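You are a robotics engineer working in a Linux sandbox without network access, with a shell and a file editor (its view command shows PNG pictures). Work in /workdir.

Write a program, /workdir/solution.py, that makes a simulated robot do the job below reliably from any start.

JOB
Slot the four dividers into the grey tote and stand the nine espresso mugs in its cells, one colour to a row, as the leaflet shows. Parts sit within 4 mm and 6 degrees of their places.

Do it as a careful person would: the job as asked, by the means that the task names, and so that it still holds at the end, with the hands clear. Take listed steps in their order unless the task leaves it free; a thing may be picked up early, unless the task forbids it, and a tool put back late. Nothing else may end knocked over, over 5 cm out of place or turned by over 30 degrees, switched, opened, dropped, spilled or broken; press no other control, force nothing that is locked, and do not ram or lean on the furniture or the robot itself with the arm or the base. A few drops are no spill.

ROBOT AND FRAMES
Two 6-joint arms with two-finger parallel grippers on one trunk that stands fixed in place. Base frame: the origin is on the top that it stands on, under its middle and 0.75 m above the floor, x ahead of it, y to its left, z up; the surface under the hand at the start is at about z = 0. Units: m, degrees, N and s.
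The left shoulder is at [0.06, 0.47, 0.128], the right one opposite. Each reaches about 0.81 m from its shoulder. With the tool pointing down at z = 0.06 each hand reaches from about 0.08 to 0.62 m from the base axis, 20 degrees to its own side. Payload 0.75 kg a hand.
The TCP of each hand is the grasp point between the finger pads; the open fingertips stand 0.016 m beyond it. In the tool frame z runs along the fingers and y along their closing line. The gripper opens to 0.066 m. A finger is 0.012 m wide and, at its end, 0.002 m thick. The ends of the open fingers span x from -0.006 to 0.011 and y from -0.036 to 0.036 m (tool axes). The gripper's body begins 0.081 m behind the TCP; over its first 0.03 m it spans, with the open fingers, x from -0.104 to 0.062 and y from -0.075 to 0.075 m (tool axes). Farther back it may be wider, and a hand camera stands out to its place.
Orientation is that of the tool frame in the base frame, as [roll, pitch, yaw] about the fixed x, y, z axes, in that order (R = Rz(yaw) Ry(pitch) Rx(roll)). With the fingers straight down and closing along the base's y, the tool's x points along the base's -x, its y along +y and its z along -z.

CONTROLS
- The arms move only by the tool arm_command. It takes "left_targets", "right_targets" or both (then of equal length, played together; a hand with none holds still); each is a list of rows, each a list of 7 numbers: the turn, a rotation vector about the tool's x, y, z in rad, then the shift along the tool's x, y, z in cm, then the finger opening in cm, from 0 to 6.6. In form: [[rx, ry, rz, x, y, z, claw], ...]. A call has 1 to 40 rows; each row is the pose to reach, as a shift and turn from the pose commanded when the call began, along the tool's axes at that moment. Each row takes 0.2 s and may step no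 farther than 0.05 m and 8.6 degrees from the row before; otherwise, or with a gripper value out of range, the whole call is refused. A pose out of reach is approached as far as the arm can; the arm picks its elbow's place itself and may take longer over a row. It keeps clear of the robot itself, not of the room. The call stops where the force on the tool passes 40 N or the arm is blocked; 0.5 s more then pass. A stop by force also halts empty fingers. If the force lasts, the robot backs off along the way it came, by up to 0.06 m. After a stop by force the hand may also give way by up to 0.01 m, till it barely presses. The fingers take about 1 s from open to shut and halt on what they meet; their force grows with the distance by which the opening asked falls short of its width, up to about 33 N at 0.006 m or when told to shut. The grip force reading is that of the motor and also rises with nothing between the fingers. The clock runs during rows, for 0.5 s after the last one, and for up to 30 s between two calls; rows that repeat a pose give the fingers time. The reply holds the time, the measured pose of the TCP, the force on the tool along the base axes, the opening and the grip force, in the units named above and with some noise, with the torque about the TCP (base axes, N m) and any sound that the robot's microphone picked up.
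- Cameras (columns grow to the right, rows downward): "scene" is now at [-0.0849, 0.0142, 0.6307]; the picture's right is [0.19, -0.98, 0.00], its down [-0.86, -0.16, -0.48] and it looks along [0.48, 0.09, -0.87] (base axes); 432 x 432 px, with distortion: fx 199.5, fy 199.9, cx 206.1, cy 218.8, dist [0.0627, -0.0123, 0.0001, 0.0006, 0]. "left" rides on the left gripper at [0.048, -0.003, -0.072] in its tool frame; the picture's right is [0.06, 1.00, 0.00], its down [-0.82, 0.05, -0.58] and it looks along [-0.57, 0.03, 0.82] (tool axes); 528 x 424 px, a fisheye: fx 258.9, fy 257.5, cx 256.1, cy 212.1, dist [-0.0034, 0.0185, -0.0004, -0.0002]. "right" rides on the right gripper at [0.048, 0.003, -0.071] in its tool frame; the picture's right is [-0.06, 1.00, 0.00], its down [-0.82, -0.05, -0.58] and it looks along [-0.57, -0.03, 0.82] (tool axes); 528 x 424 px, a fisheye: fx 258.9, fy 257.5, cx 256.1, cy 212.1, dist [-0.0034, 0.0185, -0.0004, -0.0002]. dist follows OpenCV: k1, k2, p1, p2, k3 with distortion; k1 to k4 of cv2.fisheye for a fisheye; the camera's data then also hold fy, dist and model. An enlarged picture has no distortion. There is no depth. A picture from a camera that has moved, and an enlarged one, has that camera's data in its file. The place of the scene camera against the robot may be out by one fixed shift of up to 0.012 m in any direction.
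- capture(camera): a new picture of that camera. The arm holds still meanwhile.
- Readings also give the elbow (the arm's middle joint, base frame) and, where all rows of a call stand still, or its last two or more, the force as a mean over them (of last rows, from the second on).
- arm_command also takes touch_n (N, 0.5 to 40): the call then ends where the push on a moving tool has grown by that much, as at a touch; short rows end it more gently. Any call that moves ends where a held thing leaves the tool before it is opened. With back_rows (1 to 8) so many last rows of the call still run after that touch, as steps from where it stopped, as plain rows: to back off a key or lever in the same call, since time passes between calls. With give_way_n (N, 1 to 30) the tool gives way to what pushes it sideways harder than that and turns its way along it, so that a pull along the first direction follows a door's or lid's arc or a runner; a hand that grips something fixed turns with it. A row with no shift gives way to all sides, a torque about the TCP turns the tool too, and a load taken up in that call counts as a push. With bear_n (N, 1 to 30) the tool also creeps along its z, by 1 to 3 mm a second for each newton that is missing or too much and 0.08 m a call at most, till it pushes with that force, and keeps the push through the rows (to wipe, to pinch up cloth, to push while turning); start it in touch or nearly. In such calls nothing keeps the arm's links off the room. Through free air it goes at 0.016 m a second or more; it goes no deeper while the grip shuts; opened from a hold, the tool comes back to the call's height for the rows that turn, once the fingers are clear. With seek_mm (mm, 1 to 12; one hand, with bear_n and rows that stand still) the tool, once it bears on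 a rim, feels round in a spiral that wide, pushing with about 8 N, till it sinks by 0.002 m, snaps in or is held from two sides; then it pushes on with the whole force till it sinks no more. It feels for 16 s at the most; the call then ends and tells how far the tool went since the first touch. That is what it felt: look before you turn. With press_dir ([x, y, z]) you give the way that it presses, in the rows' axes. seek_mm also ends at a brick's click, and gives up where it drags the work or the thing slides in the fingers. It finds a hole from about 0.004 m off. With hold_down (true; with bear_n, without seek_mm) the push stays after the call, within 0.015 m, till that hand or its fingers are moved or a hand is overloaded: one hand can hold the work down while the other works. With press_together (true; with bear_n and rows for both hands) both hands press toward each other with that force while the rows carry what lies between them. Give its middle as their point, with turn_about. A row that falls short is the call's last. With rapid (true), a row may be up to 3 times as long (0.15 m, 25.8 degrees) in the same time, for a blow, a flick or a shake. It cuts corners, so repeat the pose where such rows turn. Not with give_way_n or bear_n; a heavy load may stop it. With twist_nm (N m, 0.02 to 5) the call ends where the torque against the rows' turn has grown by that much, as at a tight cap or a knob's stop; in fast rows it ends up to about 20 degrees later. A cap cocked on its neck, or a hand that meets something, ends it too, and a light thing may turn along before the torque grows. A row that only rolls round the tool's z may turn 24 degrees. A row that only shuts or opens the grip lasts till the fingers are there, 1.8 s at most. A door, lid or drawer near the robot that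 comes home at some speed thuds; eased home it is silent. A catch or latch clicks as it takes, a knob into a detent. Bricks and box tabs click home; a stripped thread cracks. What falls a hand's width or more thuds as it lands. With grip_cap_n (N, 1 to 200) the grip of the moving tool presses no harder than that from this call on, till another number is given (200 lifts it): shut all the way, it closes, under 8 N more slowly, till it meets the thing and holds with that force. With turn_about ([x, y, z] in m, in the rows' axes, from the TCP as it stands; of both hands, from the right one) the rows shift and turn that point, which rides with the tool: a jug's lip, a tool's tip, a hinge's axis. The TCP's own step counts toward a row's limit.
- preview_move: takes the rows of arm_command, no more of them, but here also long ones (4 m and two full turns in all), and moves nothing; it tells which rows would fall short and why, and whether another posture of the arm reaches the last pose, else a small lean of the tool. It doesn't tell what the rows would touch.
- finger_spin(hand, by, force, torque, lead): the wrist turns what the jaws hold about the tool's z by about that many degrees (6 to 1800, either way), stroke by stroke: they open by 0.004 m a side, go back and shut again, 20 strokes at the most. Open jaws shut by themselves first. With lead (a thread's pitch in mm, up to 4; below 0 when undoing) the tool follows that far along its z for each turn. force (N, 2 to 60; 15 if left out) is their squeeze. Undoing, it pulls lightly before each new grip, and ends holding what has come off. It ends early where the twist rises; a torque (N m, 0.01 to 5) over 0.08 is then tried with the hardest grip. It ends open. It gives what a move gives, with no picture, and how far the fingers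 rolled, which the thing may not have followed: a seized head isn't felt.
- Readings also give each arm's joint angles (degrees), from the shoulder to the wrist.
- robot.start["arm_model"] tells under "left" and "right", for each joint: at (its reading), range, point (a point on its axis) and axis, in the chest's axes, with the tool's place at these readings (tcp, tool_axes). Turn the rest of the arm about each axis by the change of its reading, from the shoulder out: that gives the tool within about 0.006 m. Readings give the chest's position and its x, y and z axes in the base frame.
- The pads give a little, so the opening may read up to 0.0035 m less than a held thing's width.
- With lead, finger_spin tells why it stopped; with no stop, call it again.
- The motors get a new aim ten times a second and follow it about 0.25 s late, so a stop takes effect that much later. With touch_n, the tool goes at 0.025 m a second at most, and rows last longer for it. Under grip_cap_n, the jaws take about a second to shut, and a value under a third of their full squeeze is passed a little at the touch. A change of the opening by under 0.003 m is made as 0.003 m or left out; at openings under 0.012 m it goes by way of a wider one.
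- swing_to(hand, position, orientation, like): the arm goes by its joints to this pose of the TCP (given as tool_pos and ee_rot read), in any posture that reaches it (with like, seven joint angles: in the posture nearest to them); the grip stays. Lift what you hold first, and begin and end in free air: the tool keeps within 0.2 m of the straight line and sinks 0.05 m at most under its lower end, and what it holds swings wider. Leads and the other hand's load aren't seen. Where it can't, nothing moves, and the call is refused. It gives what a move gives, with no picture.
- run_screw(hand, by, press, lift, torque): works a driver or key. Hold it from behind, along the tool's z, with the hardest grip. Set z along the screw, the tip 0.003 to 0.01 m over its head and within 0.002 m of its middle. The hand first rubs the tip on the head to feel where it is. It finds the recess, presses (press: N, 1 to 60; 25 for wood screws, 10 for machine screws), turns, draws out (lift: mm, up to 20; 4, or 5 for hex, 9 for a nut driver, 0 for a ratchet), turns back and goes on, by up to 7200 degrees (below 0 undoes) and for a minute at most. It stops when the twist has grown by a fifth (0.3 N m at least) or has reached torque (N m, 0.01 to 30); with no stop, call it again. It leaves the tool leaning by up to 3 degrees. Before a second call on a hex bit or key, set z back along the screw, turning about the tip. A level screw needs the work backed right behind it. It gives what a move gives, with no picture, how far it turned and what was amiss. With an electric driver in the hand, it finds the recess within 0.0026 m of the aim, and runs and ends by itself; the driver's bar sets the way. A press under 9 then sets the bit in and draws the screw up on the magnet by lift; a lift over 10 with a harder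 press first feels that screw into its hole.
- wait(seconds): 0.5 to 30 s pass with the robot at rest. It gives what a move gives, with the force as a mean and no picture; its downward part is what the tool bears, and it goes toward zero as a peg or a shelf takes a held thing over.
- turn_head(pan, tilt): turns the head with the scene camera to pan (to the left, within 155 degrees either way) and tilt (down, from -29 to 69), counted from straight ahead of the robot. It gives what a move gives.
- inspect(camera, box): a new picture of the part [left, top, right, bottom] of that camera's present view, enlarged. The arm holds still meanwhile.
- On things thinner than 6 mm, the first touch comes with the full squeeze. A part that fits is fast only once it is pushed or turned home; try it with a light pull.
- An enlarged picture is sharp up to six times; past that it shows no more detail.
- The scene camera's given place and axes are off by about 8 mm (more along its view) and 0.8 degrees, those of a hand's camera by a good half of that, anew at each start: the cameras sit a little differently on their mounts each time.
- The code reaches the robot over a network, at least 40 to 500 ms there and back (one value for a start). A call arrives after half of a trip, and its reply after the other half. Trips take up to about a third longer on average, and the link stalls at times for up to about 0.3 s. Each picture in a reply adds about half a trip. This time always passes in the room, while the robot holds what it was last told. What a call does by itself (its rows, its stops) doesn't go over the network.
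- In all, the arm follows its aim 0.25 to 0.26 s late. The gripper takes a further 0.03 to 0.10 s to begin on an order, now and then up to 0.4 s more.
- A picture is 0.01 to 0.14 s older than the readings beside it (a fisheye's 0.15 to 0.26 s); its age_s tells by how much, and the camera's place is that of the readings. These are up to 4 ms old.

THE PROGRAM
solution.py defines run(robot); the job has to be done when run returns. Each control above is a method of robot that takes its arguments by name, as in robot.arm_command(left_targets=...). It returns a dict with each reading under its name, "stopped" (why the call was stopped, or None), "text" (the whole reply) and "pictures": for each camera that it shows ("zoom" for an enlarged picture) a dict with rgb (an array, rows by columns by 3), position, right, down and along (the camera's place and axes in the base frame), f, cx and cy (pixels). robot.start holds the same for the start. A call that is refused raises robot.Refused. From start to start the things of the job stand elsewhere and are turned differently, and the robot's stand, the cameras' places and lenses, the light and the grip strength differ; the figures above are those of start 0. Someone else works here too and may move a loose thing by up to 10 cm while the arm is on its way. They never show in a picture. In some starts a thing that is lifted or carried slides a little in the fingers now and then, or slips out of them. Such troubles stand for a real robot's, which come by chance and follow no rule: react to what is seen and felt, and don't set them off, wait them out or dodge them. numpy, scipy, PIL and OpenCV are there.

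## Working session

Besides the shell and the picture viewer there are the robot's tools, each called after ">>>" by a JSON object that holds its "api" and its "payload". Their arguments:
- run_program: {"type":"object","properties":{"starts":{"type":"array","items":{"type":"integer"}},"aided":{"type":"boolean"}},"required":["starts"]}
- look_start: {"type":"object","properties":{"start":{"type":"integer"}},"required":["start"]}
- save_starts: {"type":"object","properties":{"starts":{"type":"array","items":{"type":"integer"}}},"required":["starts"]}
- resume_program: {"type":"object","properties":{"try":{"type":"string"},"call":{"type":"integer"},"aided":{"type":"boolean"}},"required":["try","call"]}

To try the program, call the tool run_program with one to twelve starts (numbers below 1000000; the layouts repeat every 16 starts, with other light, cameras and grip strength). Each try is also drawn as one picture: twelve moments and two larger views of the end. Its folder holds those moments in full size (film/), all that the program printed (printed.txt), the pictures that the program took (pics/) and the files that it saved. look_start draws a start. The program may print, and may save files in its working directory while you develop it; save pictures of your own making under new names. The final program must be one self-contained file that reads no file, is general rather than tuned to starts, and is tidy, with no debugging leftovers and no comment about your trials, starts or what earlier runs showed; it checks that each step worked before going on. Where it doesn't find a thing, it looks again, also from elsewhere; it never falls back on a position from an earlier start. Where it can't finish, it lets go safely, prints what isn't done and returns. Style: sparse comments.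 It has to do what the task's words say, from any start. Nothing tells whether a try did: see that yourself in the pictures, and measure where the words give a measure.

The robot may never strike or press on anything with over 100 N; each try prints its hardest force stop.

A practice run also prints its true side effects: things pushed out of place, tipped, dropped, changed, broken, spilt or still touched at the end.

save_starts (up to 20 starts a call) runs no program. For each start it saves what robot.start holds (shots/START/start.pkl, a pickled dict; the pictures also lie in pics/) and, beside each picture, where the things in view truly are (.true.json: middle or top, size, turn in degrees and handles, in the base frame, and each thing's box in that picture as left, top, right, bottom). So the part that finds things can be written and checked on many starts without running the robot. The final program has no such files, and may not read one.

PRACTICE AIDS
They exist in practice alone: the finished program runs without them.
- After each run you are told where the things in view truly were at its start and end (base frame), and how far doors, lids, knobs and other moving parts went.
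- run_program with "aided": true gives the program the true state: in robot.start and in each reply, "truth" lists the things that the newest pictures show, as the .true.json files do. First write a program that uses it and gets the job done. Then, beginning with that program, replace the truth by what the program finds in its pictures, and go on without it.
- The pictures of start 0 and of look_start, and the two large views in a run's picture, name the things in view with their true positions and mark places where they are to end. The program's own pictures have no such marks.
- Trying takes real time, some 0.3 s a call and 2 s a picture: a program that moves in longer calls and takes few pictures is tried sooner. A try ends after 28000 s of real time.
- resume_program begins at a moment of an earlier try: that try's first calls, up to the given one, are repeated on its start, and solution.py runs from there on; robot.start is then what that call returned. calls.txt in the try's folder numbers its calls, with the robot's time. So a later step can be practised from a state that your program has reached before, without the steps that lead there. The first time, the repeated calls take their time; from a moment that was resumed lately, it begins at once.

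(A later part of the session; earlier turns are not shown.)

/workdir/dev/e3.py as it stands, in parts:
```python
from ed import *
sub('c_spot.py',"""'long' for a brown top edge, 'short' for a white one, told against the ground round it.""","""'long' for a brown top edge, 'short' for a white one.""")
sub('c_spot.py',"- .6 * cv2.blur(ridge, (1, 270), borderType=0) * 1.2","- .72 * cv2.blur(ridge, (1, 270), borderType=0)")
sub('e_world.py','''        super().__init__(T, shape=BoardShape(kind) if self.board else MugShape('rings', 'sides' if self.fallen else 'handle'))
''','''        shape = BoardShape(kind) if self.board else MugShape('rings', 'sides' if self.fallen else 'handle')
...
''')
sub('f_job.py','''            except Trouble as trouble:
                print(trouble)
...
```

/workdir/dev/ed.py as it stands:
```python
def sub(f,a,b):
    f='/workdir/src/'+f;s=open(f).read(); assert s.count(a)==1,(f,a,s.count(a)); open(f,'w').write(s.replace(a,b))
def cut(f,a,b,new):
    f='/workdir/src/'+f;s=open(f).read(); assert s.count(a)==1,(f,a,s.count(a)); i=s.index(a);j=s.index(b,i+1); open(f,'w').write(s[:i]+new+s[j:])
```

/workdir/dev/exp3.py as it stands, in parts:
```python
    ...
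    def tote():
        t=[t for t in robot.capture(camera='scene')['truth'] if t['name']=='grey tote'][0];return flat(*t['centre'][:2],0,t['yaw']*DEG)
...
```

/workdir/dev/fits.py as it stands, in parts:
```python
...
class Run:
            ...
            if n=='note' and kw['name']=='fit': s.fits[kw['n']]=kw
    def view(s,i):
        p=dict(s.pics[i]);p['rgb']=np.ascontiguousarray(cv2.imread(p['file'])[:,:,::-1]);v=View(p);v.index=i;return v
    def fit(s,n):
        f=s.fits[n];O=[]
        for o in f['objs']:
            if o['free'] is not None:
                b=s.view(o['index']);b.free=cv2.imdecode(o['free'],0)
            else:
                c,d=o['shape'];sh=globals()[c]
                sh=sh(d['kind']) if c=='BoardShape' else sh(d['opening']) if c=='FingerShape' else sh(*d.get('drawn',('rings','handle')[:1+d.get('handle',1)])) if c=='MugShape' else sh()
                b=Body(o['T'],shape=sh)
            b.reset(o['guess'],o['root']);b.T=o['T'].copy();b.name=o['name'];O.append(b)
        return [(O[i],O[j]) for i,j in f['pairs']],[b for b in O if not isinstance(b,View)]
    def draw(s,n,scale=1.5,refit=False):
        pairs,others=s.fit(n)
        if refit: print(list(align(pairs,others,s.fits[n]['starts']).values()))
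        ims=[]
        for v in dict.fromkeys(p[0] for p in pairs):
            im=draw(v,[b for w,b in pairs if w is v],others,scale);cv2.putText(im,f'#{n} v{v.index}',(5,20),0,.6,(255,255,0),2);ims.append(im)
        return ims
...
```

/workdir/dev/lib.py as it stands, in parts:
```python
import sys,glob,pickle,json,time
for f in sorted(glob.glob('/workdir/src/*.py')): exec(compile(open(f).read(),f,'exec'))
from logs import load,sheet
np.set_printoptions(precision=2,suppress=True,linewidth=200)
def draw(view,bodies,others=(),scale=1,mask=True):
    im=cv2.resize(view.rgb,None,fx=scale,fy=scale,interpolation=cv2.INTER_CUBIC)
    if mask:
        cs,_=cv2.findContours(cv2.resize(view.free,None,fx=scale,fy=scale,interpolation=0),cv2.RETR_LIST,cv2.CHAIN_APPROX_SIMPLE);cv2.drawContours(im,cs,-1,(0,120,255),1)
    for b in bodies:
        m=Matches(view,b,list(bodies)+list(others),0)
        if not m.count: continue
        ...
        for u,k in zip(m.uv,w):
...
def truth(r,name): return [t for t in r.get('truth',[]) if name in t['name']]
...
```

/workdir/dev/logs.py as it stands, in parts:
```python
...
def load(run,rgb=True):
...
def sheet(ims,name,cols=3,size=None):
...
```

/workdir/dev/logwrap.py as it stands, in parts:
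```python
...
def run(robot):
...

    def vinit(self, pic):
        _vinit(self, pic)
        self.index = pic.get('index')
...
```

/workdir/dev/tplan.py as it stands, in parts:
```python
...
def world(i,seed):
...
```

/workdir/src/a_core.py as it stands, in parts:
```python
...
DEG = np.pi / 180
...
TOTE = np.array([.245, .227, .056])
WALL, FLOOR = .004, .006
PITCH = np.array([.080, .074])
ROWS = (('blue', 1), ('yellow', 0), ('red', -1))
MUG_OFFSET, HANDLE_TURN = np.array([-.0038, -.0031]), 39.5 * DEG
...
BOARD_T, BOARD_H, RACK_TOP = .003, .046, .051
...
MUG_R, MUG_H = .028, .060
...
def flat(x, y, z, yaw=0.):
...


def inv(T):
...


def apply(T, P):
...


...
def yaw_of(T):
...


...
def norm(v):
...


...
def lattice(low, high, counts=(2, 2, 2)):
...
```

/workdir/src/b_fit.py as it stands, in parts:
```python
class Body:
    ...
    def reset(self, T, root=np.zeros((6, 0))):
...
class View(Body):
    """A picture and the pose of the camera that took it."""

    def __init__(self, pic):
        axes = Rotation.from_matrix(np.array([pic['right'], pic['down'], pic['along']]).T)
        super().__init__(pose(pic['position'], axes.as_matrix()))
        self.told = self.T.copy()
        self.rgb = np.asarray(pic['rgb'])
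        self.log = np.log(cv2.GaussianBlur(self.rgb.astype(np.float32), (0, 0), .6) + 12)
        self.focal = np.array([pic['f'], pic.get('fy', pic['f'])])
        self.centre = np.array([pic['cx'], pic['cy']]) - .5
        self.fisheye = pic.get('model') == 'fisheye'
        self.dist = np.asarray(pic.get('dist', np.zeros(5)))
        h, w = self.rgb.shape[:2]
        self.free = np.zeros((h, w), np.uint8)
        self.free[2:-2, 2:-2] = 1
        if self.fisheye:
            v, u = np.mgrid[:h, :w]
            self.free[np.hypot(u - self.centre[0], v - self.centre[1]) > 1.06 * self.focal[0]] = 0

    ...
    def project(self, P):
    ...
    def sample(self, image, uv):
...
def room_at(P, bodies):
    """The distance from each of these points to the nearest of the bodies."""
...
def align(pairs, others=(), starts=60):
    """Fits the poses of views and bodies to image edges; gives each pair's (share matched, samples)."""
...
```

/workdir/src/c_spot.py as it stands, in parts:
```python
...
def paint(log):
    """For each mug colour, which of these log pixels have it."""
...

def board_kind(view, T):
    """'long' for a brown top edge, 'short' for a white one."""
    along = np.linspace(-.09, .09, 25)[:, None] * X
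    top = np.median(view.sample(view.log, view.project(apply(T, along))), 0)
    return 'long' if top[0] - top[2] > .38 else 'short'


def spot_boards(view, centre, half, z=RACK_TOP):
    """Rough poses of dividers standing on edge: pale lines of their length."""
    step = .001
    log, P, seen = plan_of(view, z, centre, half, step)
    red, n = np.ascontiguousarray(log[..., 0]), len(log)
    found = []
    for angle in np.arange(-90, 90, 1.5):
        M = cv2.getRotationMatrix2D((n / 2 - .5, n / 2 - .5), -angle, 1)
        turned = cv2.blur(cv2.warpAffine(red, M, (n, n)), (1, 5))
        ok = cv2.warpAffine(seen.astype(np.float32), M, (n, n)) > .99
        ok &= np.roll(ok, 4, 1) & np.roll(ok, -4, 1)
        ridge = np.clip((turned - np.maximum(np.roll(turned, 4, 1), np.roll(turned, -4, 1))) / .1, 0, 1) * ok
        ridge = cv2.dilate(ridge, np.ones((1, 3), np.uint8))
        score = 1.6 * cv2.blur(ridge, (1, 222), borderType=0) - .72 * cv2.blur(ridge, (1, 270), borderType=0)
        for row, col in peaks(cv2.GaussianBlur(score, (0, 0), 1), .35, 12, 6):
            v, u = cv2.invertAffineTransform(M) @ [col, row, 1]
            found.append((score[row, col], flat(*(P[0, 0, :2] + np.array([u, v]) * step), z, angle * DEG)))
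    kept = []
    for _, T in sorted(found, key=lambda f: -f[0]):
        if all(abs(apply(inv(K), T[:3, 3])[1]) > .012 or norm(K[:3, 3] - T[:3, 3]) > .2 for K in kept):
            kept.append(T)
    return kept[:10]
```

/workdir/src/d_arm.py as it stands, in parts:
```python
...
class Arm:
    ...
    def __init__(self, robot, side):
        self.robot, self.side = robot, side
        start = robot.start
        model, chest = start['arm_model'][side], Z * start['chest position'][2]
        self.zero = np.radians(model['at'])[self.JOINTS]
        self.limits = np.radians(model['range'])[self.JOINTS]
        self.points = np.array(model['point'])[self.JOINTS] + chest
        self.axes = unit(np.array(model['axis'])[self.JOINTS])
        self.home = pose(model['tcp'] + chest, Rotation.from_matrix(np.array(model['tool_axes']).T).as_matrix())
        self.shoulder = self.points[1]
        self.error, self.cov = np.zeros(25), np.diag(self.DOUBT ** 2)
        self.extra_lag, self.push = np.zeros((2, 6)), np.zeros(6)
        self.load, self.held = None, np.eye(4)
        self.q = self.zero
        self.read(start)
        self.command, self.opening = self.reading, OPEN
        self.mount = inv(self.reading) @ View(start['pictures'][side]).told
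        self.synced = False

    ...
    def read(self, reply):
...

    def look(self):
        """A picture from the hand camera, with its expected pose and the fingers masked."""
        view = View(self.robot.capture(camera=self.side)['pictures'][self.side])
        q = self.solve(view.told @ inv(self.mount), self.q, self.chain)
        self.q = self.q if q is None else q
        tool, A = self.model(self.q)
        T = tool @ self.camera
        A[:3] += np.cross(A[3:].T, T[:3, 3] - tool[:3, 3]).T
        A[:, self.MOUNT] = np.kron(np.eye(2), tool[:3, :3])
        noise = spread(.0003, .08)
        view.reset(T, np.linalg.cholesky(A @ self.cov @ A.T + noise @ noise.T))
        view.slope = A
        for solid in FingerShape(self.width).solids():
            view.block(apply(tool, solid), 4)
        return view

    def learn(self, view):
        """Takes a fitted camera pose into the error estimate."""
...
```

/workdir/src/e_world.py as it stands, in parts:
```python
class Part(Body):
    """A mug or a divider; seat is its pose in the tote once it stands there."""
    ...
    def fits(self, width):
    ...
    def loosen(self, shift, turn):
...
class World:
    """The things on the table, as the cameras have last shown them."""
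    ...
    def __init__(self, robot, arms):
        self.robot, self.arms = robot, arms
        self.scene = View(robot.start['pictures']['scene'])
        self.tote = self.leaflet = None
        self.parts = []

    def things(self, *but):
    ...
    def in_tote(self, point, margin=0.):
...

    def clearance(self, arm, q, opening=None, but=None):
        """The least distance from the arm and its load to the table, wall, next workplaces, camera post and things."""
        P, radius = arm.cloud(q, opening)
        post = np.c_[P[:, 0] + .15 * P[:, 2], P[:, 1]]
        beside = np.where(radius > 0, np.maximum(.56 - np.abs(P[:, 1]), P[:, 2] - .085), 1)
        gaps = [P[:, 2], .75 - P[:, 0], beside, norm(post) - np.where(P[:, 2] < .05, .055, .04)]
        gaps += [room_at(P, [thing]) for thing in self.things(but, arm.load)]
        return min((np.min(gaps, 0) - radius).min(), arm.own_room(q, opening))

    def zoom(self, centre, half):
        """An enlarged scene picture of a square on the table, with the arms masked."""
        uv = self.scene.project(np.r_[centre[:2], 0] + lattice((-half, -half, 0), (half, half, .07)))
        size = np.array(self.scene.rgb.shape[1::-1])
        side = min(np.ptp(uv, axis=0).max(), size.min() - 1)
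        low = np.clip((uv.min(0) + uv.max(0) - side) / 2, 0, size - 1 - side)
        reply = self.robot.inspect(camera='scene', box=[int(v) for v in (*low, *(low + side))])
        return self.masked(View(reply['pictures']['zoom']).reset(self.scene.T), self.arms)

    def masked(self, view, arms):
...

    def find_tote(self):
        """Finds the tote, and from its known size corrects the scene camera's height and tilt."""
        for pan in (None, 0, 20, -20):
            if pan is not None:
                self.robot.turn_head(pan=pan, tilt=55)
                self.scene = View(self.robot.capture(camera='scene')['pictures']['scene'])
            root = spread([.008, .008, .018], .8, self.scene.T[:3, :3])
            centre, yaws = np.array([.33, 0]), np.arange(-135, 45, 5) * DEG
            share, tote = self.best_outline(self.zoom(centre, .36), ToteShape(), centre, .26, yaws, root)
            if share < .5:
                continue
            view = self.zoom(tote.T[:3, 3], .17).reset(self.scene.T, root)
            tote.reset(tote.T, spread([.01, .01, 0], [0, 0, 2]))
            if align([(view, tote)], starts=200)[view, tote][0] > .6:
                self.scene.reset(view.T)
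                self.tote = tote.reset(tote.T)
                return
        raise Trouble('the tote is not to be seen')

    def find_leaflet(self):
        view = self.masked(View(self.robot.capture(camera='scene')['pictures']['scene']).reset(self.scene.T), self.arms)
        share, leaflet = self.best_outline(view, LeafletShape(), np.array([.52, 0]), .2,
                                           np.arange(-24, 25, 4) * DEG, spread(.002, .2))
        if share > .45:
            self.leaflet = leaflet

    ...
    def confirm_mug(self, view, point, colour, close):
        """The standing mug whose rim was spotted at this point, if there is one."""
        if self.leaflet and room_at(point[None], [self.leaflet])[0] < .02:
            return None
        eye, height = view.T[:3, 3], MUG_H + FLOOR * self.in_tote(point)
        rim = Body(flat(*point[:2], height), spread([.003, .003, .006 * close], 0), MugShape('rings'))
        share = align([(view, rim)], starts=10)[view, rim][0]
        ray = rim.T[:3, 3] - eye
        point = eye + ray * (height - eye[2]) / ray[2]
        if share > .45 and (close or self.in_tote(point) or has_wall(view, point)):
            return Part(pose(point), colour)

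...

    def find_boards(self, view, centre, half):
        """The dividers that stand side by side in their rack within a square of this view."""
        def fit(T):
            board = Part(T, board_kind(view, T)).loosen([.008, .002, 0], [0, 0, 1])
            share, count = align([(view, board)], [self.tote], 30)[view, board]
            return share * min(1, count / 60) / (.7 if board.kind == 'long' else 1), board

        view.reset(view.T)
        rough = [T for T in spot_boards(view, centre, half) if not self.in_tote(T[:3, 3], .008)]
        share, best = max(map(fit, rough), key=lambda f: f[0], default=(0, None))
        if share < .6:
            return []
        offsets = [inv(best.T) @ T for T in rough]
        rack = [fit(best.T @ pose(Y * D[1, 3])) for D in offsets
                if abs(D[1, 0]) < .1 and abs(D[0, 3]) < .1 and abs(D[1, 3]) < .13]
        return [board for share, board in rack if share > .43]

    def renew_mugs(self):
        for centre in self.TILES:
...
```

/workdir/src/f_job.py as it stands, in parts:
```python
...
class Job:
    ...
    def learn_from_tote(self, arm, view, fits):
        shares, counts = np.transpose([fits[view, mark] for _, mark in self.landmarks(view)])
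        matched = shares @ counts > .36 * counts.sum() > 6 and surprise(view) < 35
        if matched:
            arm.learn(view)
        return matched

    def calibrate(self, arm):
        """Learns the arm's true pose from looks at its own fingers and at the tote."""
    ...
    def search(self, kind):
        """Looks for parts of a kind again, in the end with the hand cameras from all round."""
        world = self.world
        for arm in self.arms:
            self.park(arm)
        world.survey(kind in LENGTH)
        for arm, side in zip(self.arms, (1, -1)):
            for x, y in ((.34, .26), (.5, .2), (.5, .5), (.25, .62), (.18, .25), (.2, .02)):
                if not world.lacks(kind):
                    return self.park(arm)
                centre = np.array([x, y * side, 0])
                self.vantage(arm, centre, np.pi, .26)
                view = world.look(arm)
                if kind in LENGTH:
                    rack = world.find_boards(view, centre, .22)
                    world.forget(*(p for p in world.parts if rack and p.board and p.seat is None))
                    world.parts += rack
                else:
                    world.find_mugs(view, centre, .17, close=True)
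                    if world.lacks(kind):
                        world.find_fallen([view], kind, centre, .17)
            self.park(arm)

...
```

View /workdir/tmp/a.png

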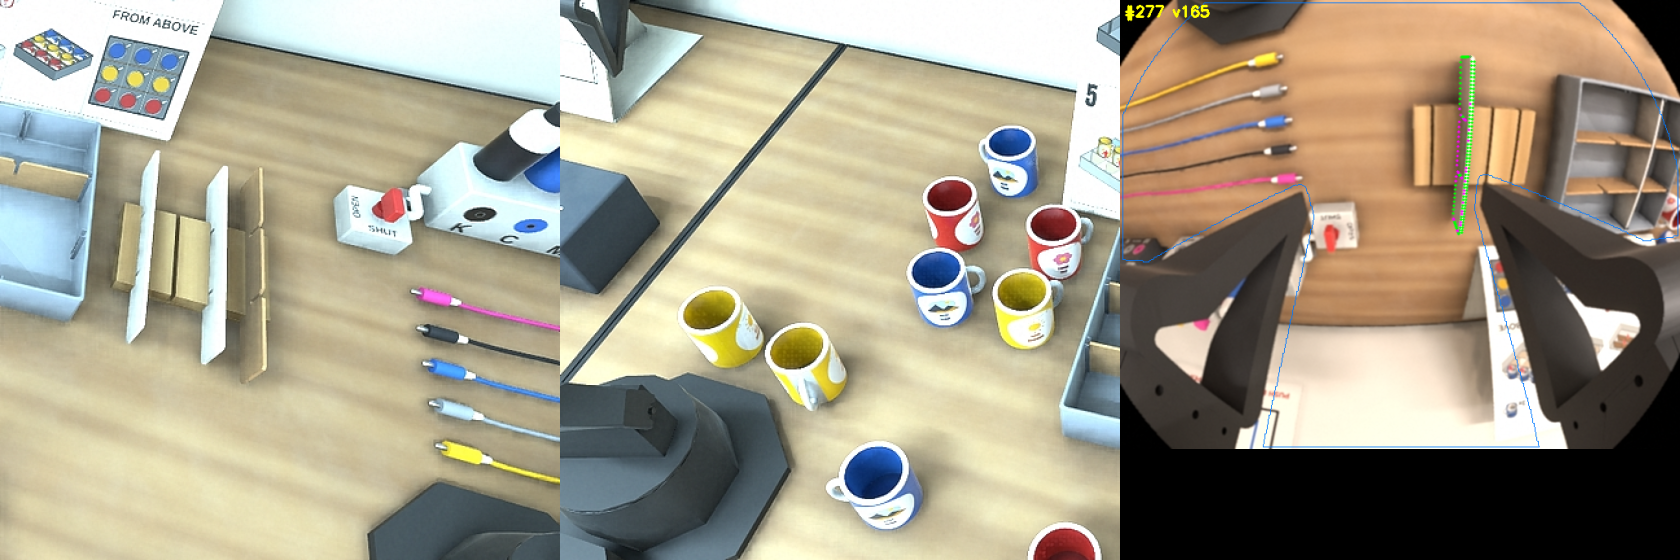

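```bash
cd /workdir/dev && cat > e4.py <<'E'
from ed import *
sub('b_fit.py','''    """A picture and the pose of the camera that took it."""

    def __init__(self, pic):
''','''    """A picture, balanced by a gain for each channel, and the pose of the camera that took it."""

    def __init__(self, pic, gain=1.):
''')
sub('b_fit.py','''cv2.GaussianBlur(self.rgb.astype(np.float32), (0, 0), .6) + 12)''','''cv2.GaussianBlur(np.float32(self.rgb * gain), (0, 0), .6) + 12)''')
sub('a_core.py','''WALL, FLOOR = .004, .006
''','''WALL, FLOOR = .004, .006
GREY = np.array([121., 125., 128.])
''')
sub('c_spot.py','''        ridge = np.clip((turned - np.maximum(np.roll(turned, 4, 1), np.roll(turned, -4, 1))) / .1, 0, 1) * ok
        ridge = cv2.dilate(ridge, np.ones((1, 3), np.uint8))
''','''        near, far = ([turned - np.roll(turned, side * d, 1) for side in (1, -1)] for d in (4, 10))
        ridge = np.clip(np.minimum(np.maximum(*near), np.minimum(*np.maximum(near, far))) / .1, 0, 1) * ok
        ridge = cv2.dilate(ridge, np.ones((1, 3), np.uint8))
''')
sub('d_arm.py','''        self.load, self.held = None, np.eye(4)
''','''        self.load, self.held, self.gain = None, np.eye(4), 1.
''')
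sub('d_arm.py','''        view = View(self.robot.capture(camera=self.side)['pictures'][self.side])
        q = self.solve''','''        view = self.capture()
        q = self.solve''')
sub('d_arm.py','''        view = View(self.robot.capture(camera=self.side)['pictures'][self.side])
        self.mount =''','''        view = self.capture()
        self.mount =''')
sub('d_arm.py','''    def look(self):
''','''    def capture(self):
        return View(self.robot.capture(camera=self.side)['pictures'][self.side], self.gain)

    def look(self):
''')
sub('e_world.py','''        self.tote = self.leaflet = None
        self.parts = []
''','''        self.tote = self.leaflet = None
        self.parts, self.gain = [], 1.
''')
sub('e_world.py','''View(reply['pictures']['zoom']).reset''','''View(reply['pictures']['zoom'], self.gain).reset''')
sub('e_world.py','''    def zoom(self, centre, half):
''','''    def capture(self):
        return View(self.robot.capture(camera='scene')['pictures']['scene'], self.gain)

    def zoom(self, centre, half):
''')
sub('e_world.py','''self.scene = View(self.robot.capture(camera='scene')['pictures']['scene'])''','''self.scene = self.capture()''')
sub('e_world.py','''self.masked(View(self.robot.capture(camera='scene')['pictures']['scene']).reset(self.scene.T), self.arms)''','''self.masked(self.capture().reset(self.scene.T), self.arms)''')
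sub('e_world.py','''    def find_tote(self):
''','''    def balance(self, view):
        """The gains that undo a camera's exposure and colour cast, from the floor of the empty tote."""
        uv = view.project(apply(self.tote.T, lattice((-.08, -.07, FLOOR), (.08, .07, FLOOR), (9, 9, 1))))
        return GREY / np.median(view.sample(view.rgb, uv)[view.sample(view.free, uv) > 0], 0)

    def find_tote(self):
''')
sub('e_world.py','''                self.tote = tote.reset(tote.T)
''','''                self.tote = tote.reset(tote.T)
                self.gain = self.balance(view)
''')
sub('f_job.py','''                arm.learn(view)
                looks += 1
''','''                arm.learn(view)
                arm.gain = world.balance(view)
                looks += 1
''')
sub('e_world.py','''    def find_boards(self, view, centre, half):
''','''    def find_boards(self, view, centre, half, close=False):
''')
sub('e_world.py','''.loosen([.008, .002, 0], [0, 0, 1])
            share, count = align([(view, board)], [self.tote], 30)[view, board]
''','''.loosen([.008, .002, .004 * close], [close, close, 1])
            share, count = align([(view, board)], [self.tote], 30)[view, board]
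            board.reset(flat(*board.T[:2, 3], RACK_TOP, yaw_of(board.T)))
''')
sub('f_job.py','''world.find_boards(view, centre, .22)''','''world.find_boards(view, centre, .22, close=True)''')
E
python3 e4.py; sed -i 's/def vinit(self, pic):/def vinit(self, pic, gain=1.):/; s/_vinit(self, pic)/_vinit(self, pic, gain)/; s/        self.index = pic.get(.index.)/        self.index, self.gain = pic.get("index"), gain/; s/index=getattr(b, .index., None),/index=getattr(b, "index", None), gain=getattr(b, "gain", 1.),/' logwrap.py
sed -i "s/def view(s,i):/def view(s,i,gain=1.):/; s/v=View(p);v.index=i/v=View(p,gain);v.index=i/; s/b=s.view(o\['index'\]);/b=s.view(o['index'],o.get('gain',1.));/" fits.py
cat > t66.py <<'E'
from lib import *
from fits import Run
def spoil(v,g):
    lin=(v.rgb/255.)**2.2*np.array(g)**2.2
    v.rgb=np.uint8(np.clip(lin,0,1)**(1/2.2)*255)
def regain(v,g): v.log=np.log(cv2.GaussianBlur(np.float32(v.rgb*g),(0,0),.6)+12)
for d in sys.argv[1:]:
    r=Run(d);line_=[]
    tr=[t for t in r.L[0][2]['truth'] if 'divider' in t['name']];tt=truth(r.L[0][2],'grey tote')[0]
    for spoiled in (None,(175,215,245),(60,56,52)):
        f=[n for n,f in r.fits.items() if f['who']=='find_tote'][0];(v0,tote),=r.fit(f)[0]
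        w=World.__new__(World);w.tote=tote;w.parts=[];w.leaflet=None
        n=[n for n,f in r.fits.items() if f['who']=='fit'][0];(v,b),=r.fit(n)[0]
        if spoiled:
            k=w.balance(v0)/GREY*spoiled;spoil(v0,k);spoil(v,k)
        regain(v,w.balance(v0))
        found=w.find_boards(v,np.array([.36,-.25,0]),.21)
        off=tote.T[:2,3]-tt['centre'][:2];s=''
        for b in sorted(found,key=lambda b:-b.T[1,3]):
            t=min(tr,key=lambda t:abs(t['centre'][1]+off[1]-b.T[1,3]));e=b.T[:2,3]-off-t['centre'][:2]
            s+=b.kind[0] if t['name'][0]==b.kind[0] and abs(e[1])<.008 and abs(e[0])<.012 else '[%s %.0f %.0f]'%(b.kind[0],*e*1e3)
        line_.append(s)
    if line_!=['slsl']*3: print(d[-11:],line_,flush=True)
E
export OMP_NUM_THREADS=1 OPENBLAS_NUM_THREADS=1; ls -d ../runs/01[5789]_* | xargs -n 24 -P 2 python3 t66.py
```

```text
Traceback (most recent call last):
  File "/workdir/dev/t66.py", line 13, in <module>
    n=[n for n,f in r.fits.items() if f['who']=='fit'][0];(v,b),=r.fit(n)[0]
      ~~~~~~~~~~~~~~~~~~~~~~~~~~~~~~~~~~~~~~~~~~~~~~~~^^^
IndexError: list index out of range
```

```bash
cd /workdir/dev && export OMP_NUM_THREADS=1 OPENBLAS_NUM_THREADS=1; time (ls -d ../runs/01[789]_* | xargs -n 18 -P 2 python3 t66.py)
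```

```text
real	0m46.133s
user	1m27.153s
sys	0m3.036s
```

```bash
cd /workdir/dev && cat > t67.py <<'E'
from lib import *
import lib
from fits import Run
r=Run('019_start70')
def regain(v,g): v.log=np.log(cv2.GaussianBlur(np.float32(v.rgb*g),(0,0),.6)+12)
f=[n for n,f in r.fits.items() if f['who']=='find_tote'][0];(v0,tote),=r.fit(f)[0]
w=World.__new__(World);w.tote=tote;w.parts=[];w.leaflet=None
G={'zoom':w.balance(v0)}
for n,f in r.fits.items():
    if f['who']=='calibrate':
        (v,_),=r.fit(n)[0];G[r.pics[v.index]['file'].split('_')[-1][:-4]]=w.balance(v)
print(G)
_al=align;sh=[]
def align(*a):
    res=_al(*a);(k,x),=res.items();sh.append('%s%.0f'%(k[1].kind[0],x[0]*100));return res
lib.align=align
seen=set();cs=[(.34,.26),(.5,.2),(.5,.5),(.25,.62),(.18,.25),(.2,.02)]
for n,f in r.fits.items():
    if f['who']=='fit' and n<290:
        (v,b),=r.fit(n)[0]
        if v.index in seen: continue
        seen.add(v.index);cam=r.pics[v.index]['file'].split('_')[-1][:-4];regain(v,G[cam]);sh.clear()
        c=min([np.array([x,y*s,0]) for x,y in cs for s in(1,-1)],key=lambda c:norm((c-v.T[:3,3])[:2])) if cam!='zoom' else min(lattice((.36,-.25,0),(.18,.39,0),(2,3,1)),key=lambda c:norm(v.project(c)-v.rgb.shape[0]/2))
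        found=w.find_boards(v,c,.21,cam!='zoom')
        print(v.index,cam,c[:2],' '.join(sh),'->',[(b.kind[0],*(b.T[:2,3]*1e3).round().tolist()) for b in found])
E
python3 t67.py
```

```text
{'zoom': array([0.7 , 0.58, 0.52]), 'left': array([1.09, 1.06, 1.05]), 'right': array([0.68, 0.71, 0.73])}
19 zoom [ 0.36 -0.25] s69 s77 l61 l63 l15 s41 l15 l22 l13 s69 s77 l61 l63 -> [('s', 336.0, -148.0), ('s', 333.0, -220.0), ('l', 333.0, -256.0), ('l', 334.0, -184.0)]
45 zoom [ 0.36 -0.25] s69 s77 l61 l63 l16 s41 l16 l14 l13 s69 s77 l61 l63 -> [('s', 336.0, -148.0), ('s', 333.0, -220.0), ('l', 333.0, -256.0), ('l', 334.0, -184.0)]
46 left [0.18 0.25] l26 l9 l12 l22 -> []
47 left [0.34 0.26] l20 l13 l15 s26 s15 s17 l7 s20 -> []
52 right [ 0.18 -0.25] l39 s41 s35 l37 l12 l10 l12 l14 l12 -> []
53 right [ 0.34 -0.26] s32 l25 l41 s59 l9 l15 l14 l18 l5 -> []
54 right [ 0.5 -0.5] l34 s42 s22 l12 l14 l7 l6 s16 -> []
55 right [ 0.25 -0.62] l30 l23 s38 l10 s16 l14 -> []
56 right [ 0.18 -0.25] l34 s38 l11 l13 l10 l15 l16 -> []
57 right [ 0.2  -0.02] l28 s43 l13 l9 l12 -> []
87 zoom [ 0.36 -0.25] s68 l61 s70 s41 l10 l11 l8 l18 s68 l61 s70 -> [('s', 336.0, -148.0), ('l', 333.0, -256.0), ('s', 334.0, -220.0)]
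88 left [0.18 0.25] l22 l23 l9 s17 -> []
89 left [0.34 0.26] l21 s18 s19 s26 l19 l13 l14 -> []
94 right [ 0.18 -0.25] l43 s38 s34 l14 l10 l22 l41 s38 s33 l17 -> [('l', 265.0, -257.0)]
153 zoom [ 0.36 -0.25] s70 l20 l13 l15 s30 s12 l7 l11 s70 l16 -> [('s', 334.0, -220.0)]
154 zoom [ 0.18 -0.25] s41 l16 l16 l7 l13 l5 -> []
157 zoom [0.36 0.39] s24 s25 l19 s21 s21 s20 s31 l22 l20 s30 -> []
158 zoom [0.18 0.39] s23 l19 l20 l20 s25 l12 l18 l24 l13 l23 -> []
159 left [0.18 0.25] l23 l13 l16 l10 -> []
160 left [0.34 0.26] l21 s22 l15 s21 l8 l12 -> []
165 right [ 0.18 -0.25] s39 l8 l14 l12 -> []
166 right [ 0.34 -0.26] s57 l7 l6 s11 s14 l18 -> []
167 right [ 0.5 -0.5] l38 s43 s20 l13 l13 l6 s17 l12 -> []
168 right [ 0.25 -0.62] l62 l24 s39 l33 l14 s30 l62 s39 -> [('l', 199.0, -565.0)]
169 right [ 0.18 -0.25] s33 l10 l10 -> []
```

```bash
cd /workdir/dev && python3 - <<'E'
s=open('t67.py').read()
s=s.replace("c=min([np.array([x,y*s,0]) for x,y in cs for s in(1,-1)],key=lambda c:norm((c-v.T[:3,3])[:2])) if","k=v.index-max(b for b in (0,46,88,159) if b<=v.index);c=np.array([*cs[k%6],0])*[1,1 if k<6 else -1,1] if")
s=s.replace("        seen.add(v.index);","        if 'zoom' in r.pics[v.index]['file']: continue\n        seen.add(v.index);")
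s=s.replace("        print(v.index,cam","        if found: ims.append(draw(v,found))\n        print(v.index,cam").replace("seen=set();","seen=set();ims=[];")+"sheet(ims[:8],'a',4,450)\n"
open('t67.py','w').write(s)
E
python3 t67.py
```

```text
{'zoom': array([0.7 , 0.58, 0.52]), 'left': array([1.09, 1.06, 1.05]), 'right': array([0.68, 0.71, 0.73])}
46 left [0.34 0.26] s35 s16 s29 l18 s18 s20 l9 s14 -> []
47 left [0.5 0.2] l24 s51 s20 l13 l16 l15 l11 l13 -> []
52 right [ 0.34 -0.26] l45 s58 s35 l38 l11 l18 l23 l3 l8 l10 l47 s58 s57 l61 -> [('l', 337.0, -258.0), ('s', 341.0, -221.0), ('s', 343.0, -150.0), ('l', 342.0, -184.0)]
53 right [ 0.5 -0.2] s19 s32 l31 l7 l41 s59 l10 s7 -> []
54 right [ 0.5 -0.5] l34 s42 s22 l12 l14 l7 l6 s16 -> []
55 right [ 0.25 -0.62] l30 l23 s38 l10 s16 l14 -> []
56 right [ 0.18 -0.25] l34 s38 l11 l13 l10 l15 l16 -> []
57 right [ 0.2  -0.02] l28 s43 l13 l9 l12 -> []
88 left [0.34 0.26] s34 l16 l26 s20 s15 s20 l8 l11 -> []
89 left [0.5 0.2] l23 s62 l12 l13 s19 l12 s31 -> []
94 right [ 0.34 -0.26] s57 l47 s34 l9 l15 l16 l11 l14 l10 l19 s41 l42 s41 l15 -> [('l', 306.0, -258.0)]
159 left [0.34 0.26] s34 l19 l15 s15 s18 l8 -> []
160 left [0.5 0.2] l23 s52 l14 l16 -> []
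165 right [ 0.34 -0.26] s55 l14 l15 -> []
166 right [ 0.5 -0.2] s57 l6 s18 l19 s24 s17 s7 -> []
167 right [ 0.5 -0.5] l38 s43 s20 l13 l13 l6 s17 l12 -> []
168 right [ 0.25 -0.62] l62 l24 s39 l33 l14 s30 l62 s39 -> [('l', 199.0, -565.0)]
169 right [ 0.18 -0.25] s33 l10 l10 -> []
```

View /workdir/tmp/a.png

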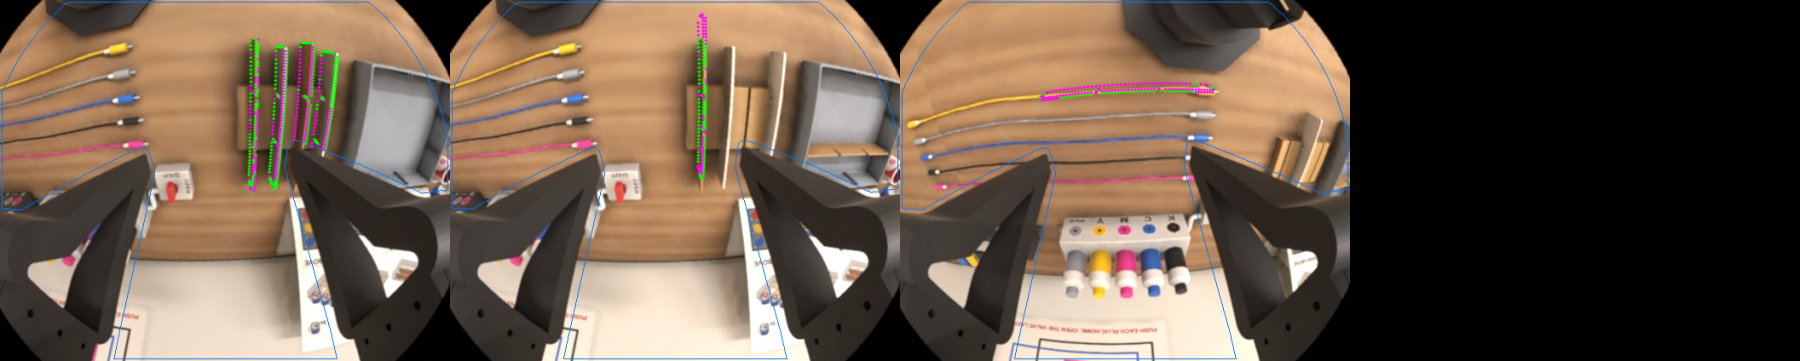

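```bash
cd /workdir/dev && cat > e5.py <<'E'
from ed import *
cut('c_spot.py','def board_kind(','def spot_boards(','''def board_kind(view, T):
    """'long' for a brown top edge, 'short' for a white one, None for a coloured one."""
    along = np.linspace(-.09, .09, 25)[:, None] * X
    top = np.median(view.sample(view.log, view.project(apply(T, along))), 0)
    if not any(paint(top).values()):
        return 'long' if top[0] - top[2] > .38 else 'short'


''')
cut('e_world.py','''        def fit(T):
            board = Part(T, board_kind''','''        offsets = [inv(best.T)''','''        def fit(T):
            kind = board_kind(view, T)
            if not kind:
                return 0, None
            board = Part(T, kind).loosen([.008, .002, .004 * close], [close, close, 1])
            share, count = align([(view, board)], [self.tote], 30)[view, board]
            board.reset(flat(*board.T[:2, 3], RACK_TOP, yaw_of(board.T)))
            return share * min(1, count / 60) / (.7 if kind == 'long' else 1), board

        view.reset(view.T)
        rough = [T for T in spot_boards(view, centre, half)
                 if not (self.in_tote(T[:3, 3], .008) or self.at_leaflet(T[:3, 3]))]
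        share, best = max(map(fit, rough), key=lambda f: f[0], default=(0, None))
        if share < (.53 if close else .6):
            return []
''')
sub('e_world.py','''        if self.leaflet and room_at(point[None], [self.leaflet])[0] < .02:
''','''        if self.at_leaflet(point):
''')
sub('e_world.py','''    def clearance(self''','''    def at_leaflet(self, point):
        return self.leaflet and room_at(point[None], [self.leaflet])[0] < .02

    def clearance(self''')
E
python3 e5.py; sed -i 's/w.leaflet=None/w.leaflet=Body([k["leaflet"] for n,k,_ in r.L if n=="note" and k["name"]=="world"][0],shape=LeafletShape())/' t67.py t66.py; python3 t67.py | grep -v '\[\]'; cd ..;  grep -B8 -A3 "lost sight" runs/019_start71/out.txt | cut -c1-200 | head -14; grep -B14 -A22 "TROUBLE .473" runs/019_start72/out.txt | cut -c1-200
```

```text
{'zoom': array([0.7 , 0.58, 0.52]), 'left': array([1.09, 1.06, 1.05]), 'right': array([0.68, 0.71, 0.73])}
52 right [ 0.34 -0.26] l45 s58 s35 l38 l11 l18 l23 l3 l8 l10 l47 s58 s57 l61 -> [('l', 337.0, -258.0), ('s', 341.0, -221.0), ('s', 343.0, -150.0), ('l', 342.0, -184.0)]
53 right [ 0.5 -0.2] s19 s32 l31 l7 l41 s59 l10 s7 s40 l31 l45 s59 -> [('l', 391.0, -182.0), ('l', 405.0, -255.0), ('s', 405.0, -217.0)]
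94 right [ 0.34 -0.26] s57 l47 s34 l9 l15 l16 l11 l14 l10 l19 s41 l42 s41 l15 -> [('l', 306.0, -258.0)]
165 right [ 0.34 -0.26] s55 l14 l15 s55 l12 l11 -> [('s', 336.0, -222.0)]
166 right [ 0.5 -0.2] s57 l6 s18 l19 s7 s58 -> [('s', 401.0, -222.0)]
  miss 0 [0.1 1.3 1.7 0.2 1.2 1.7 0.1 1.4 1.8]
  astray 0.31 [ 0.1  1.3  1.7 -0.1 -0.1  0.2]
    #237 verify v170:b85/134,T89/66,s70/147,s62/59,l41/113,l63/133 | v170(0.4 0.0) blue(0.8 0.1)
  VERIFY blue True [-0.4  0.7 -0.   0.   0.   0.1]
[409 t=553] PLAN yellow 0 [145.6  72.5] 72 right turn 0 lean 12 shift -4 final 1.6s
[411 t=565] fetch right yellow 
    #257 examine v179:y89/127 | v179(2.8 0.3) yellow(0.5 1.9)
    #258 tote_at_rest v180:T42/18 | Tote(0.2 0.0)
TROUBLE [417] lost sight of the tote
lost sight of the tote
[417 t=576] clear_hands
[420 t=589] survey False
  parts r(472,189,-4) y(145,76,86) r(269,248,-180) r(410,471,44) y(431,295,92) y(281,436,64)
[423 t=546] clear_hands
[427 t=559] survey False
    #245 tote_at_rest v190:T77/146 | Tote(1.1 0.0)
  parts r(447,164,-48) r(220,222,-20) y(514,291,-48) r(382,432,44) y(221,355,48)
    #280 tote_at_rest v210:T78/146 | Tote(1.1 0.0)
[454 t=559] PLAN yellow 0 [513.8 290.9] -48 left turn 0 lean 0 shift -3 stage [190.   0.] 1.5s
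[454 t=559] fetch left yellow 
    #298 examine v217:y93/120 | v217(1.4 0.1) yellow(0.4 1.6)
  approach [ 0.4  0.9  0.9 -0.1 -0.1  0.2]
    #299 examine v218:y93/119 | v218(0.4 0.0) yellow(0.4 0.2)
  approach [-0.4  0.1  0.4 -0.1 -0.1 -0.1]
    #300 examine v219:y94/120 | v219(0.0 0.1) yellow(0.3 0.1)
[467 t=594] set_down left 
    #301 see_held_mug v220:y87/97 | yellow(0.9 0.3)
TROUBLE [473] left arm: fell short
left arm: fell short
[473 t=609] clear_hands
[479 t=622] survey False
    #302 tote_at_rest v221:T77/146 | Tote(1.1 0.0)
  FALLEN yellow [236] [167.9 -71.4] heading 108 roll -47
  parts r(449,165,-36) r(220,222,-20) r(384,433,124) y(221,355,48) y(159,-43,-162)
    #333 tote_at_rest v241:T77/146 | Tote(1.1 0.0)
[506 t=622] PLAN yellow 0 [221.3 355.3] 48 left turn 0 lean 0 shift -3 stage [150.  40.] 0.9s
[506 t=622] fetch left yellow 
    #347 examine v248:y87/123 | v248(2.4 0.4) yellow(0.6 0.9)
  approach [ 1.3 -0.4  1.2 -0.1 -0.1  0. ]
    #348 examine v249:y94/120 | v249(0.9 0.1) yellow(0.2 0.4)
  approach [ 0.1 -0.3  1.  -0.1 -0.   0.1]
    #349 examine v250:y93/120 | v250(0.3 0.1) yellow(0.2 0.1)
[520 t=656] set_down left 
    #350 see_held_mug v251:y86/97 | yellow(1.2 0.3)
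    #351 tote_at_rest v252:T71/96 | Tote(1.1 0.1)
[538 t=676] PLAN yellow 0 [150.  40.] 180 right turn 8 lean 0 shift -3 final 0.5s
[540 t=684] fetch right yellow 
    #359 examine v259:y59/113 | v259(2.8 0.2) yellow(0.6 0.3)
  approach [-0.2 -0.   0.1 -0.1 -0.1  0.2]
    #360 examine v260:y22/122 | v260(2.9 0.1) yellow(6.3 0.0)
```

```bash
cd /workdir/dev && cat calls.py | head -20; python3 calls.py 019_start72 466 481 | cut -c1-330
```

```text
from fits import *
r=Run(sys.argv[1]);a,b=map(int,sys.argv[2:4]);n=0
for name,kw,rep in r.L:
    if name in('note','start'): continue
    n+=1
    if a<=n<=b:
        side='left' if 'left_targets' in kw or kw.get('hand')=='left' or kw.get('camera')=='left' else 'right'
        if name in('arm_command','swing_to'):
            print(n,side[0],len(kw.get(side+'_targets',[])),np.array(rep[side+'_tool_pos'])*1e3,rep[side+'_ee_rot'],'F',rep[side+'_contact_force'],'w',rep[side+'_grip_width'],rep[side+'_finger_force'],rep[side+'_joint angles'] if len(sys.argv)>4 else '')
            if rep['stopped'] or 'short' in rep['text'].split('truth')[0]: print('   TEXT',rep['text'][:420].replace('\n',' | '))
        else: print(n,name,kw.get('camera',''),[p['index'] for p in rep.get('pictures',{}).values()])
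466 l 2 [490.1 285.6  59. ] [179.3, -1.5, -45.2] F [2.6, -0.9, 7.1] w 0.0554 22.7 
467 l 12 [490.5 286.2 139.5] [179.0, -1.5, -45.4] F [0.9, -0.4, -5.5] w 0.0554 23.0 
468 l 16 [331.2  73.7 159.5] [-179.3, -1.9, -124.2] F [-5.8, 8.4, -3.7] w 0.0554 23.2 
469 l 14 [162.3  -8.3 142. ] [-178.1, -1.1, -179.5] F [0.4, -2.5, 2.5] w 0.0554 23.0 
470 capture left [220]
471 l 8 [164.8 -15.9 102.4] [-175.0, -0.7, -178.7] F [1.5, -3.6, 23.5] w 0.0567 23.2 
472 l 11 [164.1 -17.2  89.5] [-174.4, -0.6, -179.2] F [-0.3, 3.3, 27.1] w 0.0569 22.9 
473 l 1 [164.4 -17.4  89.9] [-174.2, -0.6, -179.2] F [-0.3, -3.2, 0.5] w 0.0611 0.3 
   TEXT clock: 608.9 | left_tool_pos: [0.1644, -0.0174, 0.0899] | left_ee_rot: [-174.2, -0.6, -179.2] | left_contact_force: [-0.3, -3.2, 0.5] | left_mean force: [0.67, -2.83, 1.51] | left_ft_torque: [0.26, -0.02, -0.02] | left_grip_width: 0.0611 | left_finger_force: 0.3 | left_joint angles: [77.2, 27.1, 0.0, 78.2, 1.9, 69.2, 77.
474 l 0 [164.4 -17.5  90. ] [-174.2, -0.6, -179.2] F [1.2, -1.7, -0.1] w 0.0616 0.4 
475 l 9 [165.4 -16.6 155.9] [-174.2, -0.5, -179.3] F [1.0, -3.2, -3.0] w 0.0616 0.1 
476 l 1 [165.7 -16.6 156.2] [-174.2, -0.4, -179.3] F [1.5, -4.0, -1.5] w 0.0655 0.0 
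477 l 2 [165.6 -16.6 156.3] [-174.1, -0.4, -179.3] F [0.9, -3.6, -2.2] w 0.0655 0.0 
478 l 16 [384.3 371.  252.5] [-178.0, 2.4, -179.1] F [6.2, -1.9, 3.0] w 0.0655 0.0 
479 l 13 [279.8 546.8 281.8] [-179.4, 0.9, -179.3] F [4.6, 1.1, 3.2] w 0.0655 0.1 
480 inspect scene [221]
481 capture scene [222]
```

```bash
cd /workdir/dev && sed -n '/\[39[0-9] t=\|\[40[0-9] t=\|\[41[0-9] t=/,/\[423 t=/p' ../runs/019_start72/out.txt | cut -c1-180 | tail -14; python3 - <<'E'
from fits import *
r=Run('019_start72')
for i in (185,188,190,193,212,220,236):
    print(i,[(np.array(t['centre'])*1e3).round().tolist() for t in truth(r.truth[i],'yellow')])
for n,f in r.fits.items():
    if 240<n<298 and f['who']=='confirm_mug':
        v,b=f['pairs'][0];T=f['objs'][b]['T']
        if T[0,3]<.21 and abs(T[1,3])<.12: print(n,f['objs'][v]['index'],T[:2,3]*1e3,f['res'])
sheet([r.view(i).rgb for i in (188,189,193,220)],'a',4,450)
E
```

```text
[414 t=520] PLAN yellow 0 [126.9  74.6] 72 right turn 0 lean 12 shift -4 final 1.5s
[416 t=531] fetch right yellow 
    #243 examine v188:y93/125 | v188(0.9 0.1) yellow(0.2 0.6)
  approach [-0.7 -0.5 -0.4 -0.  -0.2  0.2]
    #244 examine v189:y4/124 | v189(1.1 0.0) yellow(2.6 0.0)
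TROUBLE [423] the yellow part is not where it was
the yellow part is not where it was
[423 t=546] clear_hands
185 [[208.0, 357.0, 30.0], [499.0, 280.0, 30.0], [107.0, 78.0, 30.0]]
188 [[208.0, 357.0, 30.0], [499.0, 280.0, 30.0], [107.0, 78.0, 30.0]]
190 [[208.0, 357.0, 30.0], [499.0, 280.0, 30.0], [155.0, 41.0, 30.0]]
193 [[208.0, 357.0, 30.0], [499.0, 280.0, 30.0], [155.0, 41.0, 30.0]]
212 [[208.0, 357.0, 30.0], [499.0, 280.0, 30.0], [155.0, 41.0, 30.0]]
220 [[208.0, 357.0, 30.0], [154.0, -5.0, 108.0], [155.0, 41.0, 30.0], [246.0, -503.0, 6.0]]
236 [[208.0, 357.0, 30.0], [137.0, -80.0, 23.0], [156.0, 41.0, 30.0]]
242 188 [130.84  75.04] [(np.float64(0.9594770753624008), 109)]
257 193 [174.7   37.72] [(np.float64(0.851023049968867), 111)]
271 199 [174.7   37.71] [(np.float64(0.8528776413895188), 111)]
286 212 [174.69  37.72] [(np.float64(0.8536734738615479), 111)]
```

View /workdir/tmp/a.png

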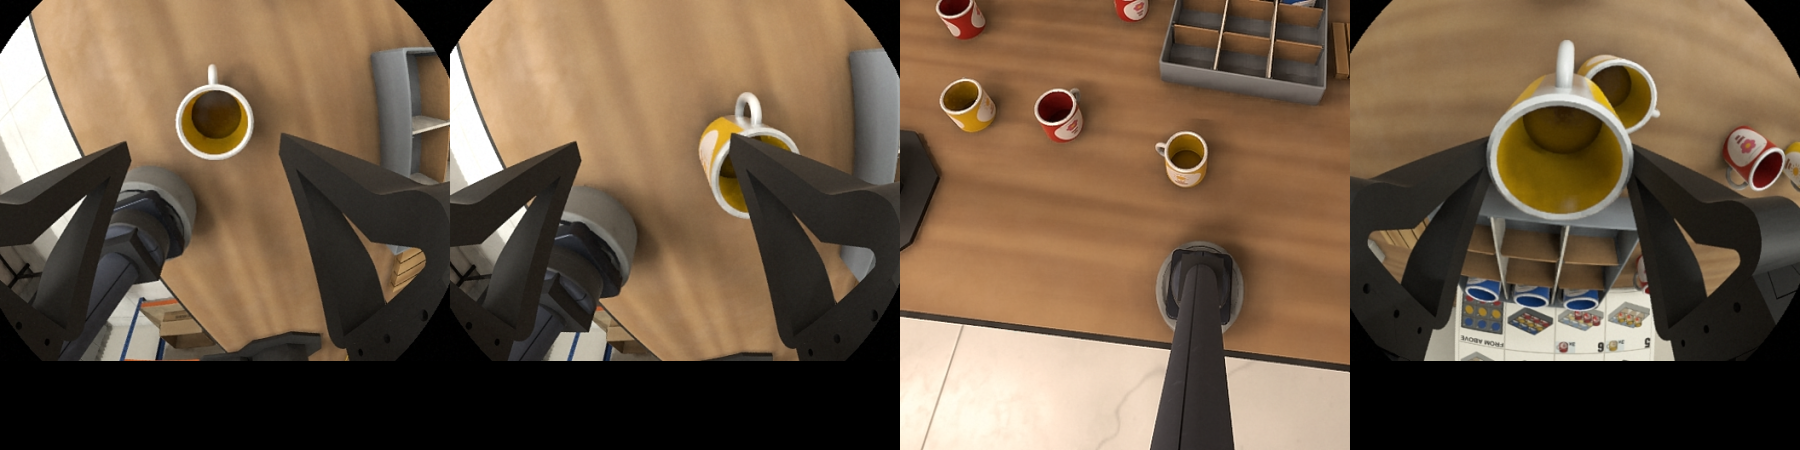

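```bash
cd /workdir/dev && cat > t68.py <<'E'
from lib import *
from fits import Run
out=[]
for d in sys.argv[2:]:
    r=Run(d)
    fs=[n for n,f in r.fits.items() if f['who']=='find_tote']
    if not fs: continue
    (v0,tote),=r.fit(fs[0])[0]
    w=World.__new__(World);w.tote=tote;g=w.balance(v0);tt=truth(r.L[0][2],'grey tote')[0];off=tote.T[:2,3]-tt['centre'][:2]
    done=[];views={}
    for n,f in r.fits.items():
        if f['who'] in('confirm_mug','find_mugs') and f['res'][0][0]>.45:
            i,b=f['pairs'][0];idx=f['objs'][i]['index'];p=f['objs'][b]['T'][:3,3]
            if 'zoom' not in r.pics[idx]['file'] or w.in_tote(p) or any(norm(p-q)<.003 for q in done): continue
            done.append(p)
            v=r.view(idx,g);v.reset(f['objs'][i]['T'])
            ms=truth(r.truth[idx],'espresso mug')
            if not ms: continue
            t=min(ms,key=lambda t:norm(t['centre'][:2]+off-p[:2]));dist=norm(t['centre'][:2]+off-p[:2])
            toward=v.T[:3,3]-p
            wall=[apply(flat(*p,np.arctan2(toward[1],toward[0])+turn*DEG),X*MUG_R-Z*depth) for turn in(-30,0,30) for depth in(.015,.025,.035,.045)]
            uv=v.project(np.array(wall));u=v.project(p).astype(int)
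            crop=cv2.getRectSubPix(v.rgb,(90,90),tuple(map(float,u+[0,10])))
            out.append(dict(run=d[-11:],n=n,p=p,z=t['centre'][2],dist=dist,log=v.sample(v.log,uv),raw=v.sample(r.view(idx).log,uv),crop=crop))
pickle.dump(out,open(sys.argv[1],'wb'))
E
export OMP_NUM_THREADS=1; python3 t68.py ../tmp/w1.pkl ../runs/01[67]_* ../runs/018_start4* ../runs/018_start5[0-4] & python3 t68.py ../tmp/w2.pkl ../runs/019_* ../runs/018_start5[5-9] ../runs/018_start6*; wait
cat > t69.py <<'E'
from lib import *
o=pickle.load(open('../tmp/w1.pkl','rb'))+pickle.load(open('../tmp/w2.pkl','rb'))
old=lambda L:np.any([*paint(L).values(),np.ptp(L,axis=1)<.3],0).mean()
def new(L): return (norm(-np.diff(L,axis=1)-[.22,.28])>.17).mean()
st=[x for x in o if x['z']==.03 and x['dist']<.025];ot=[x for x in o if not(x['z']==.03 and x['dist']<.025)]
print(len(st),len(ot))
for n,f in (('raw',lambda x:old(x['raw'])),('gain',lambda x:old(x['log'])),('new',lambda x:new(x['log']))):
    print(n,np.sort([f(x) for x in st])[:10],np.array([f(x) for x in ot]))
print([(x['run'][-2:],x['z'],round(x['dist']*1e3)) for x in ot])
sheet([x['crop'] for x in sorted(st,key=lambda x:old(x['log']))[:12]]+[x['crop'] for x in ot[:36]],'a',12,130)
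E
python3 t69.py; grep -m1 parts ../runs/01[5789]*/out.txt | awk '{print NF-2}' | sort | uniq -c
```

```text
387 1
raw [0.   0.17 0.25 0.25 0.33 0.42 0.5  0.5  0.5  0.5 ] [0.17]
gain [0.17 0.33 0.42 0.5  0.5  0.5  0.5  0.5  0.58 0.58] [0.25]
new [0.25 0.33 0.33 0.42 0.42 0.42 0.5  0.5  0.5  0.5 ] [0.25]
[('72', 0.034, 10)]
      1 12
     44 13
      3 14
```

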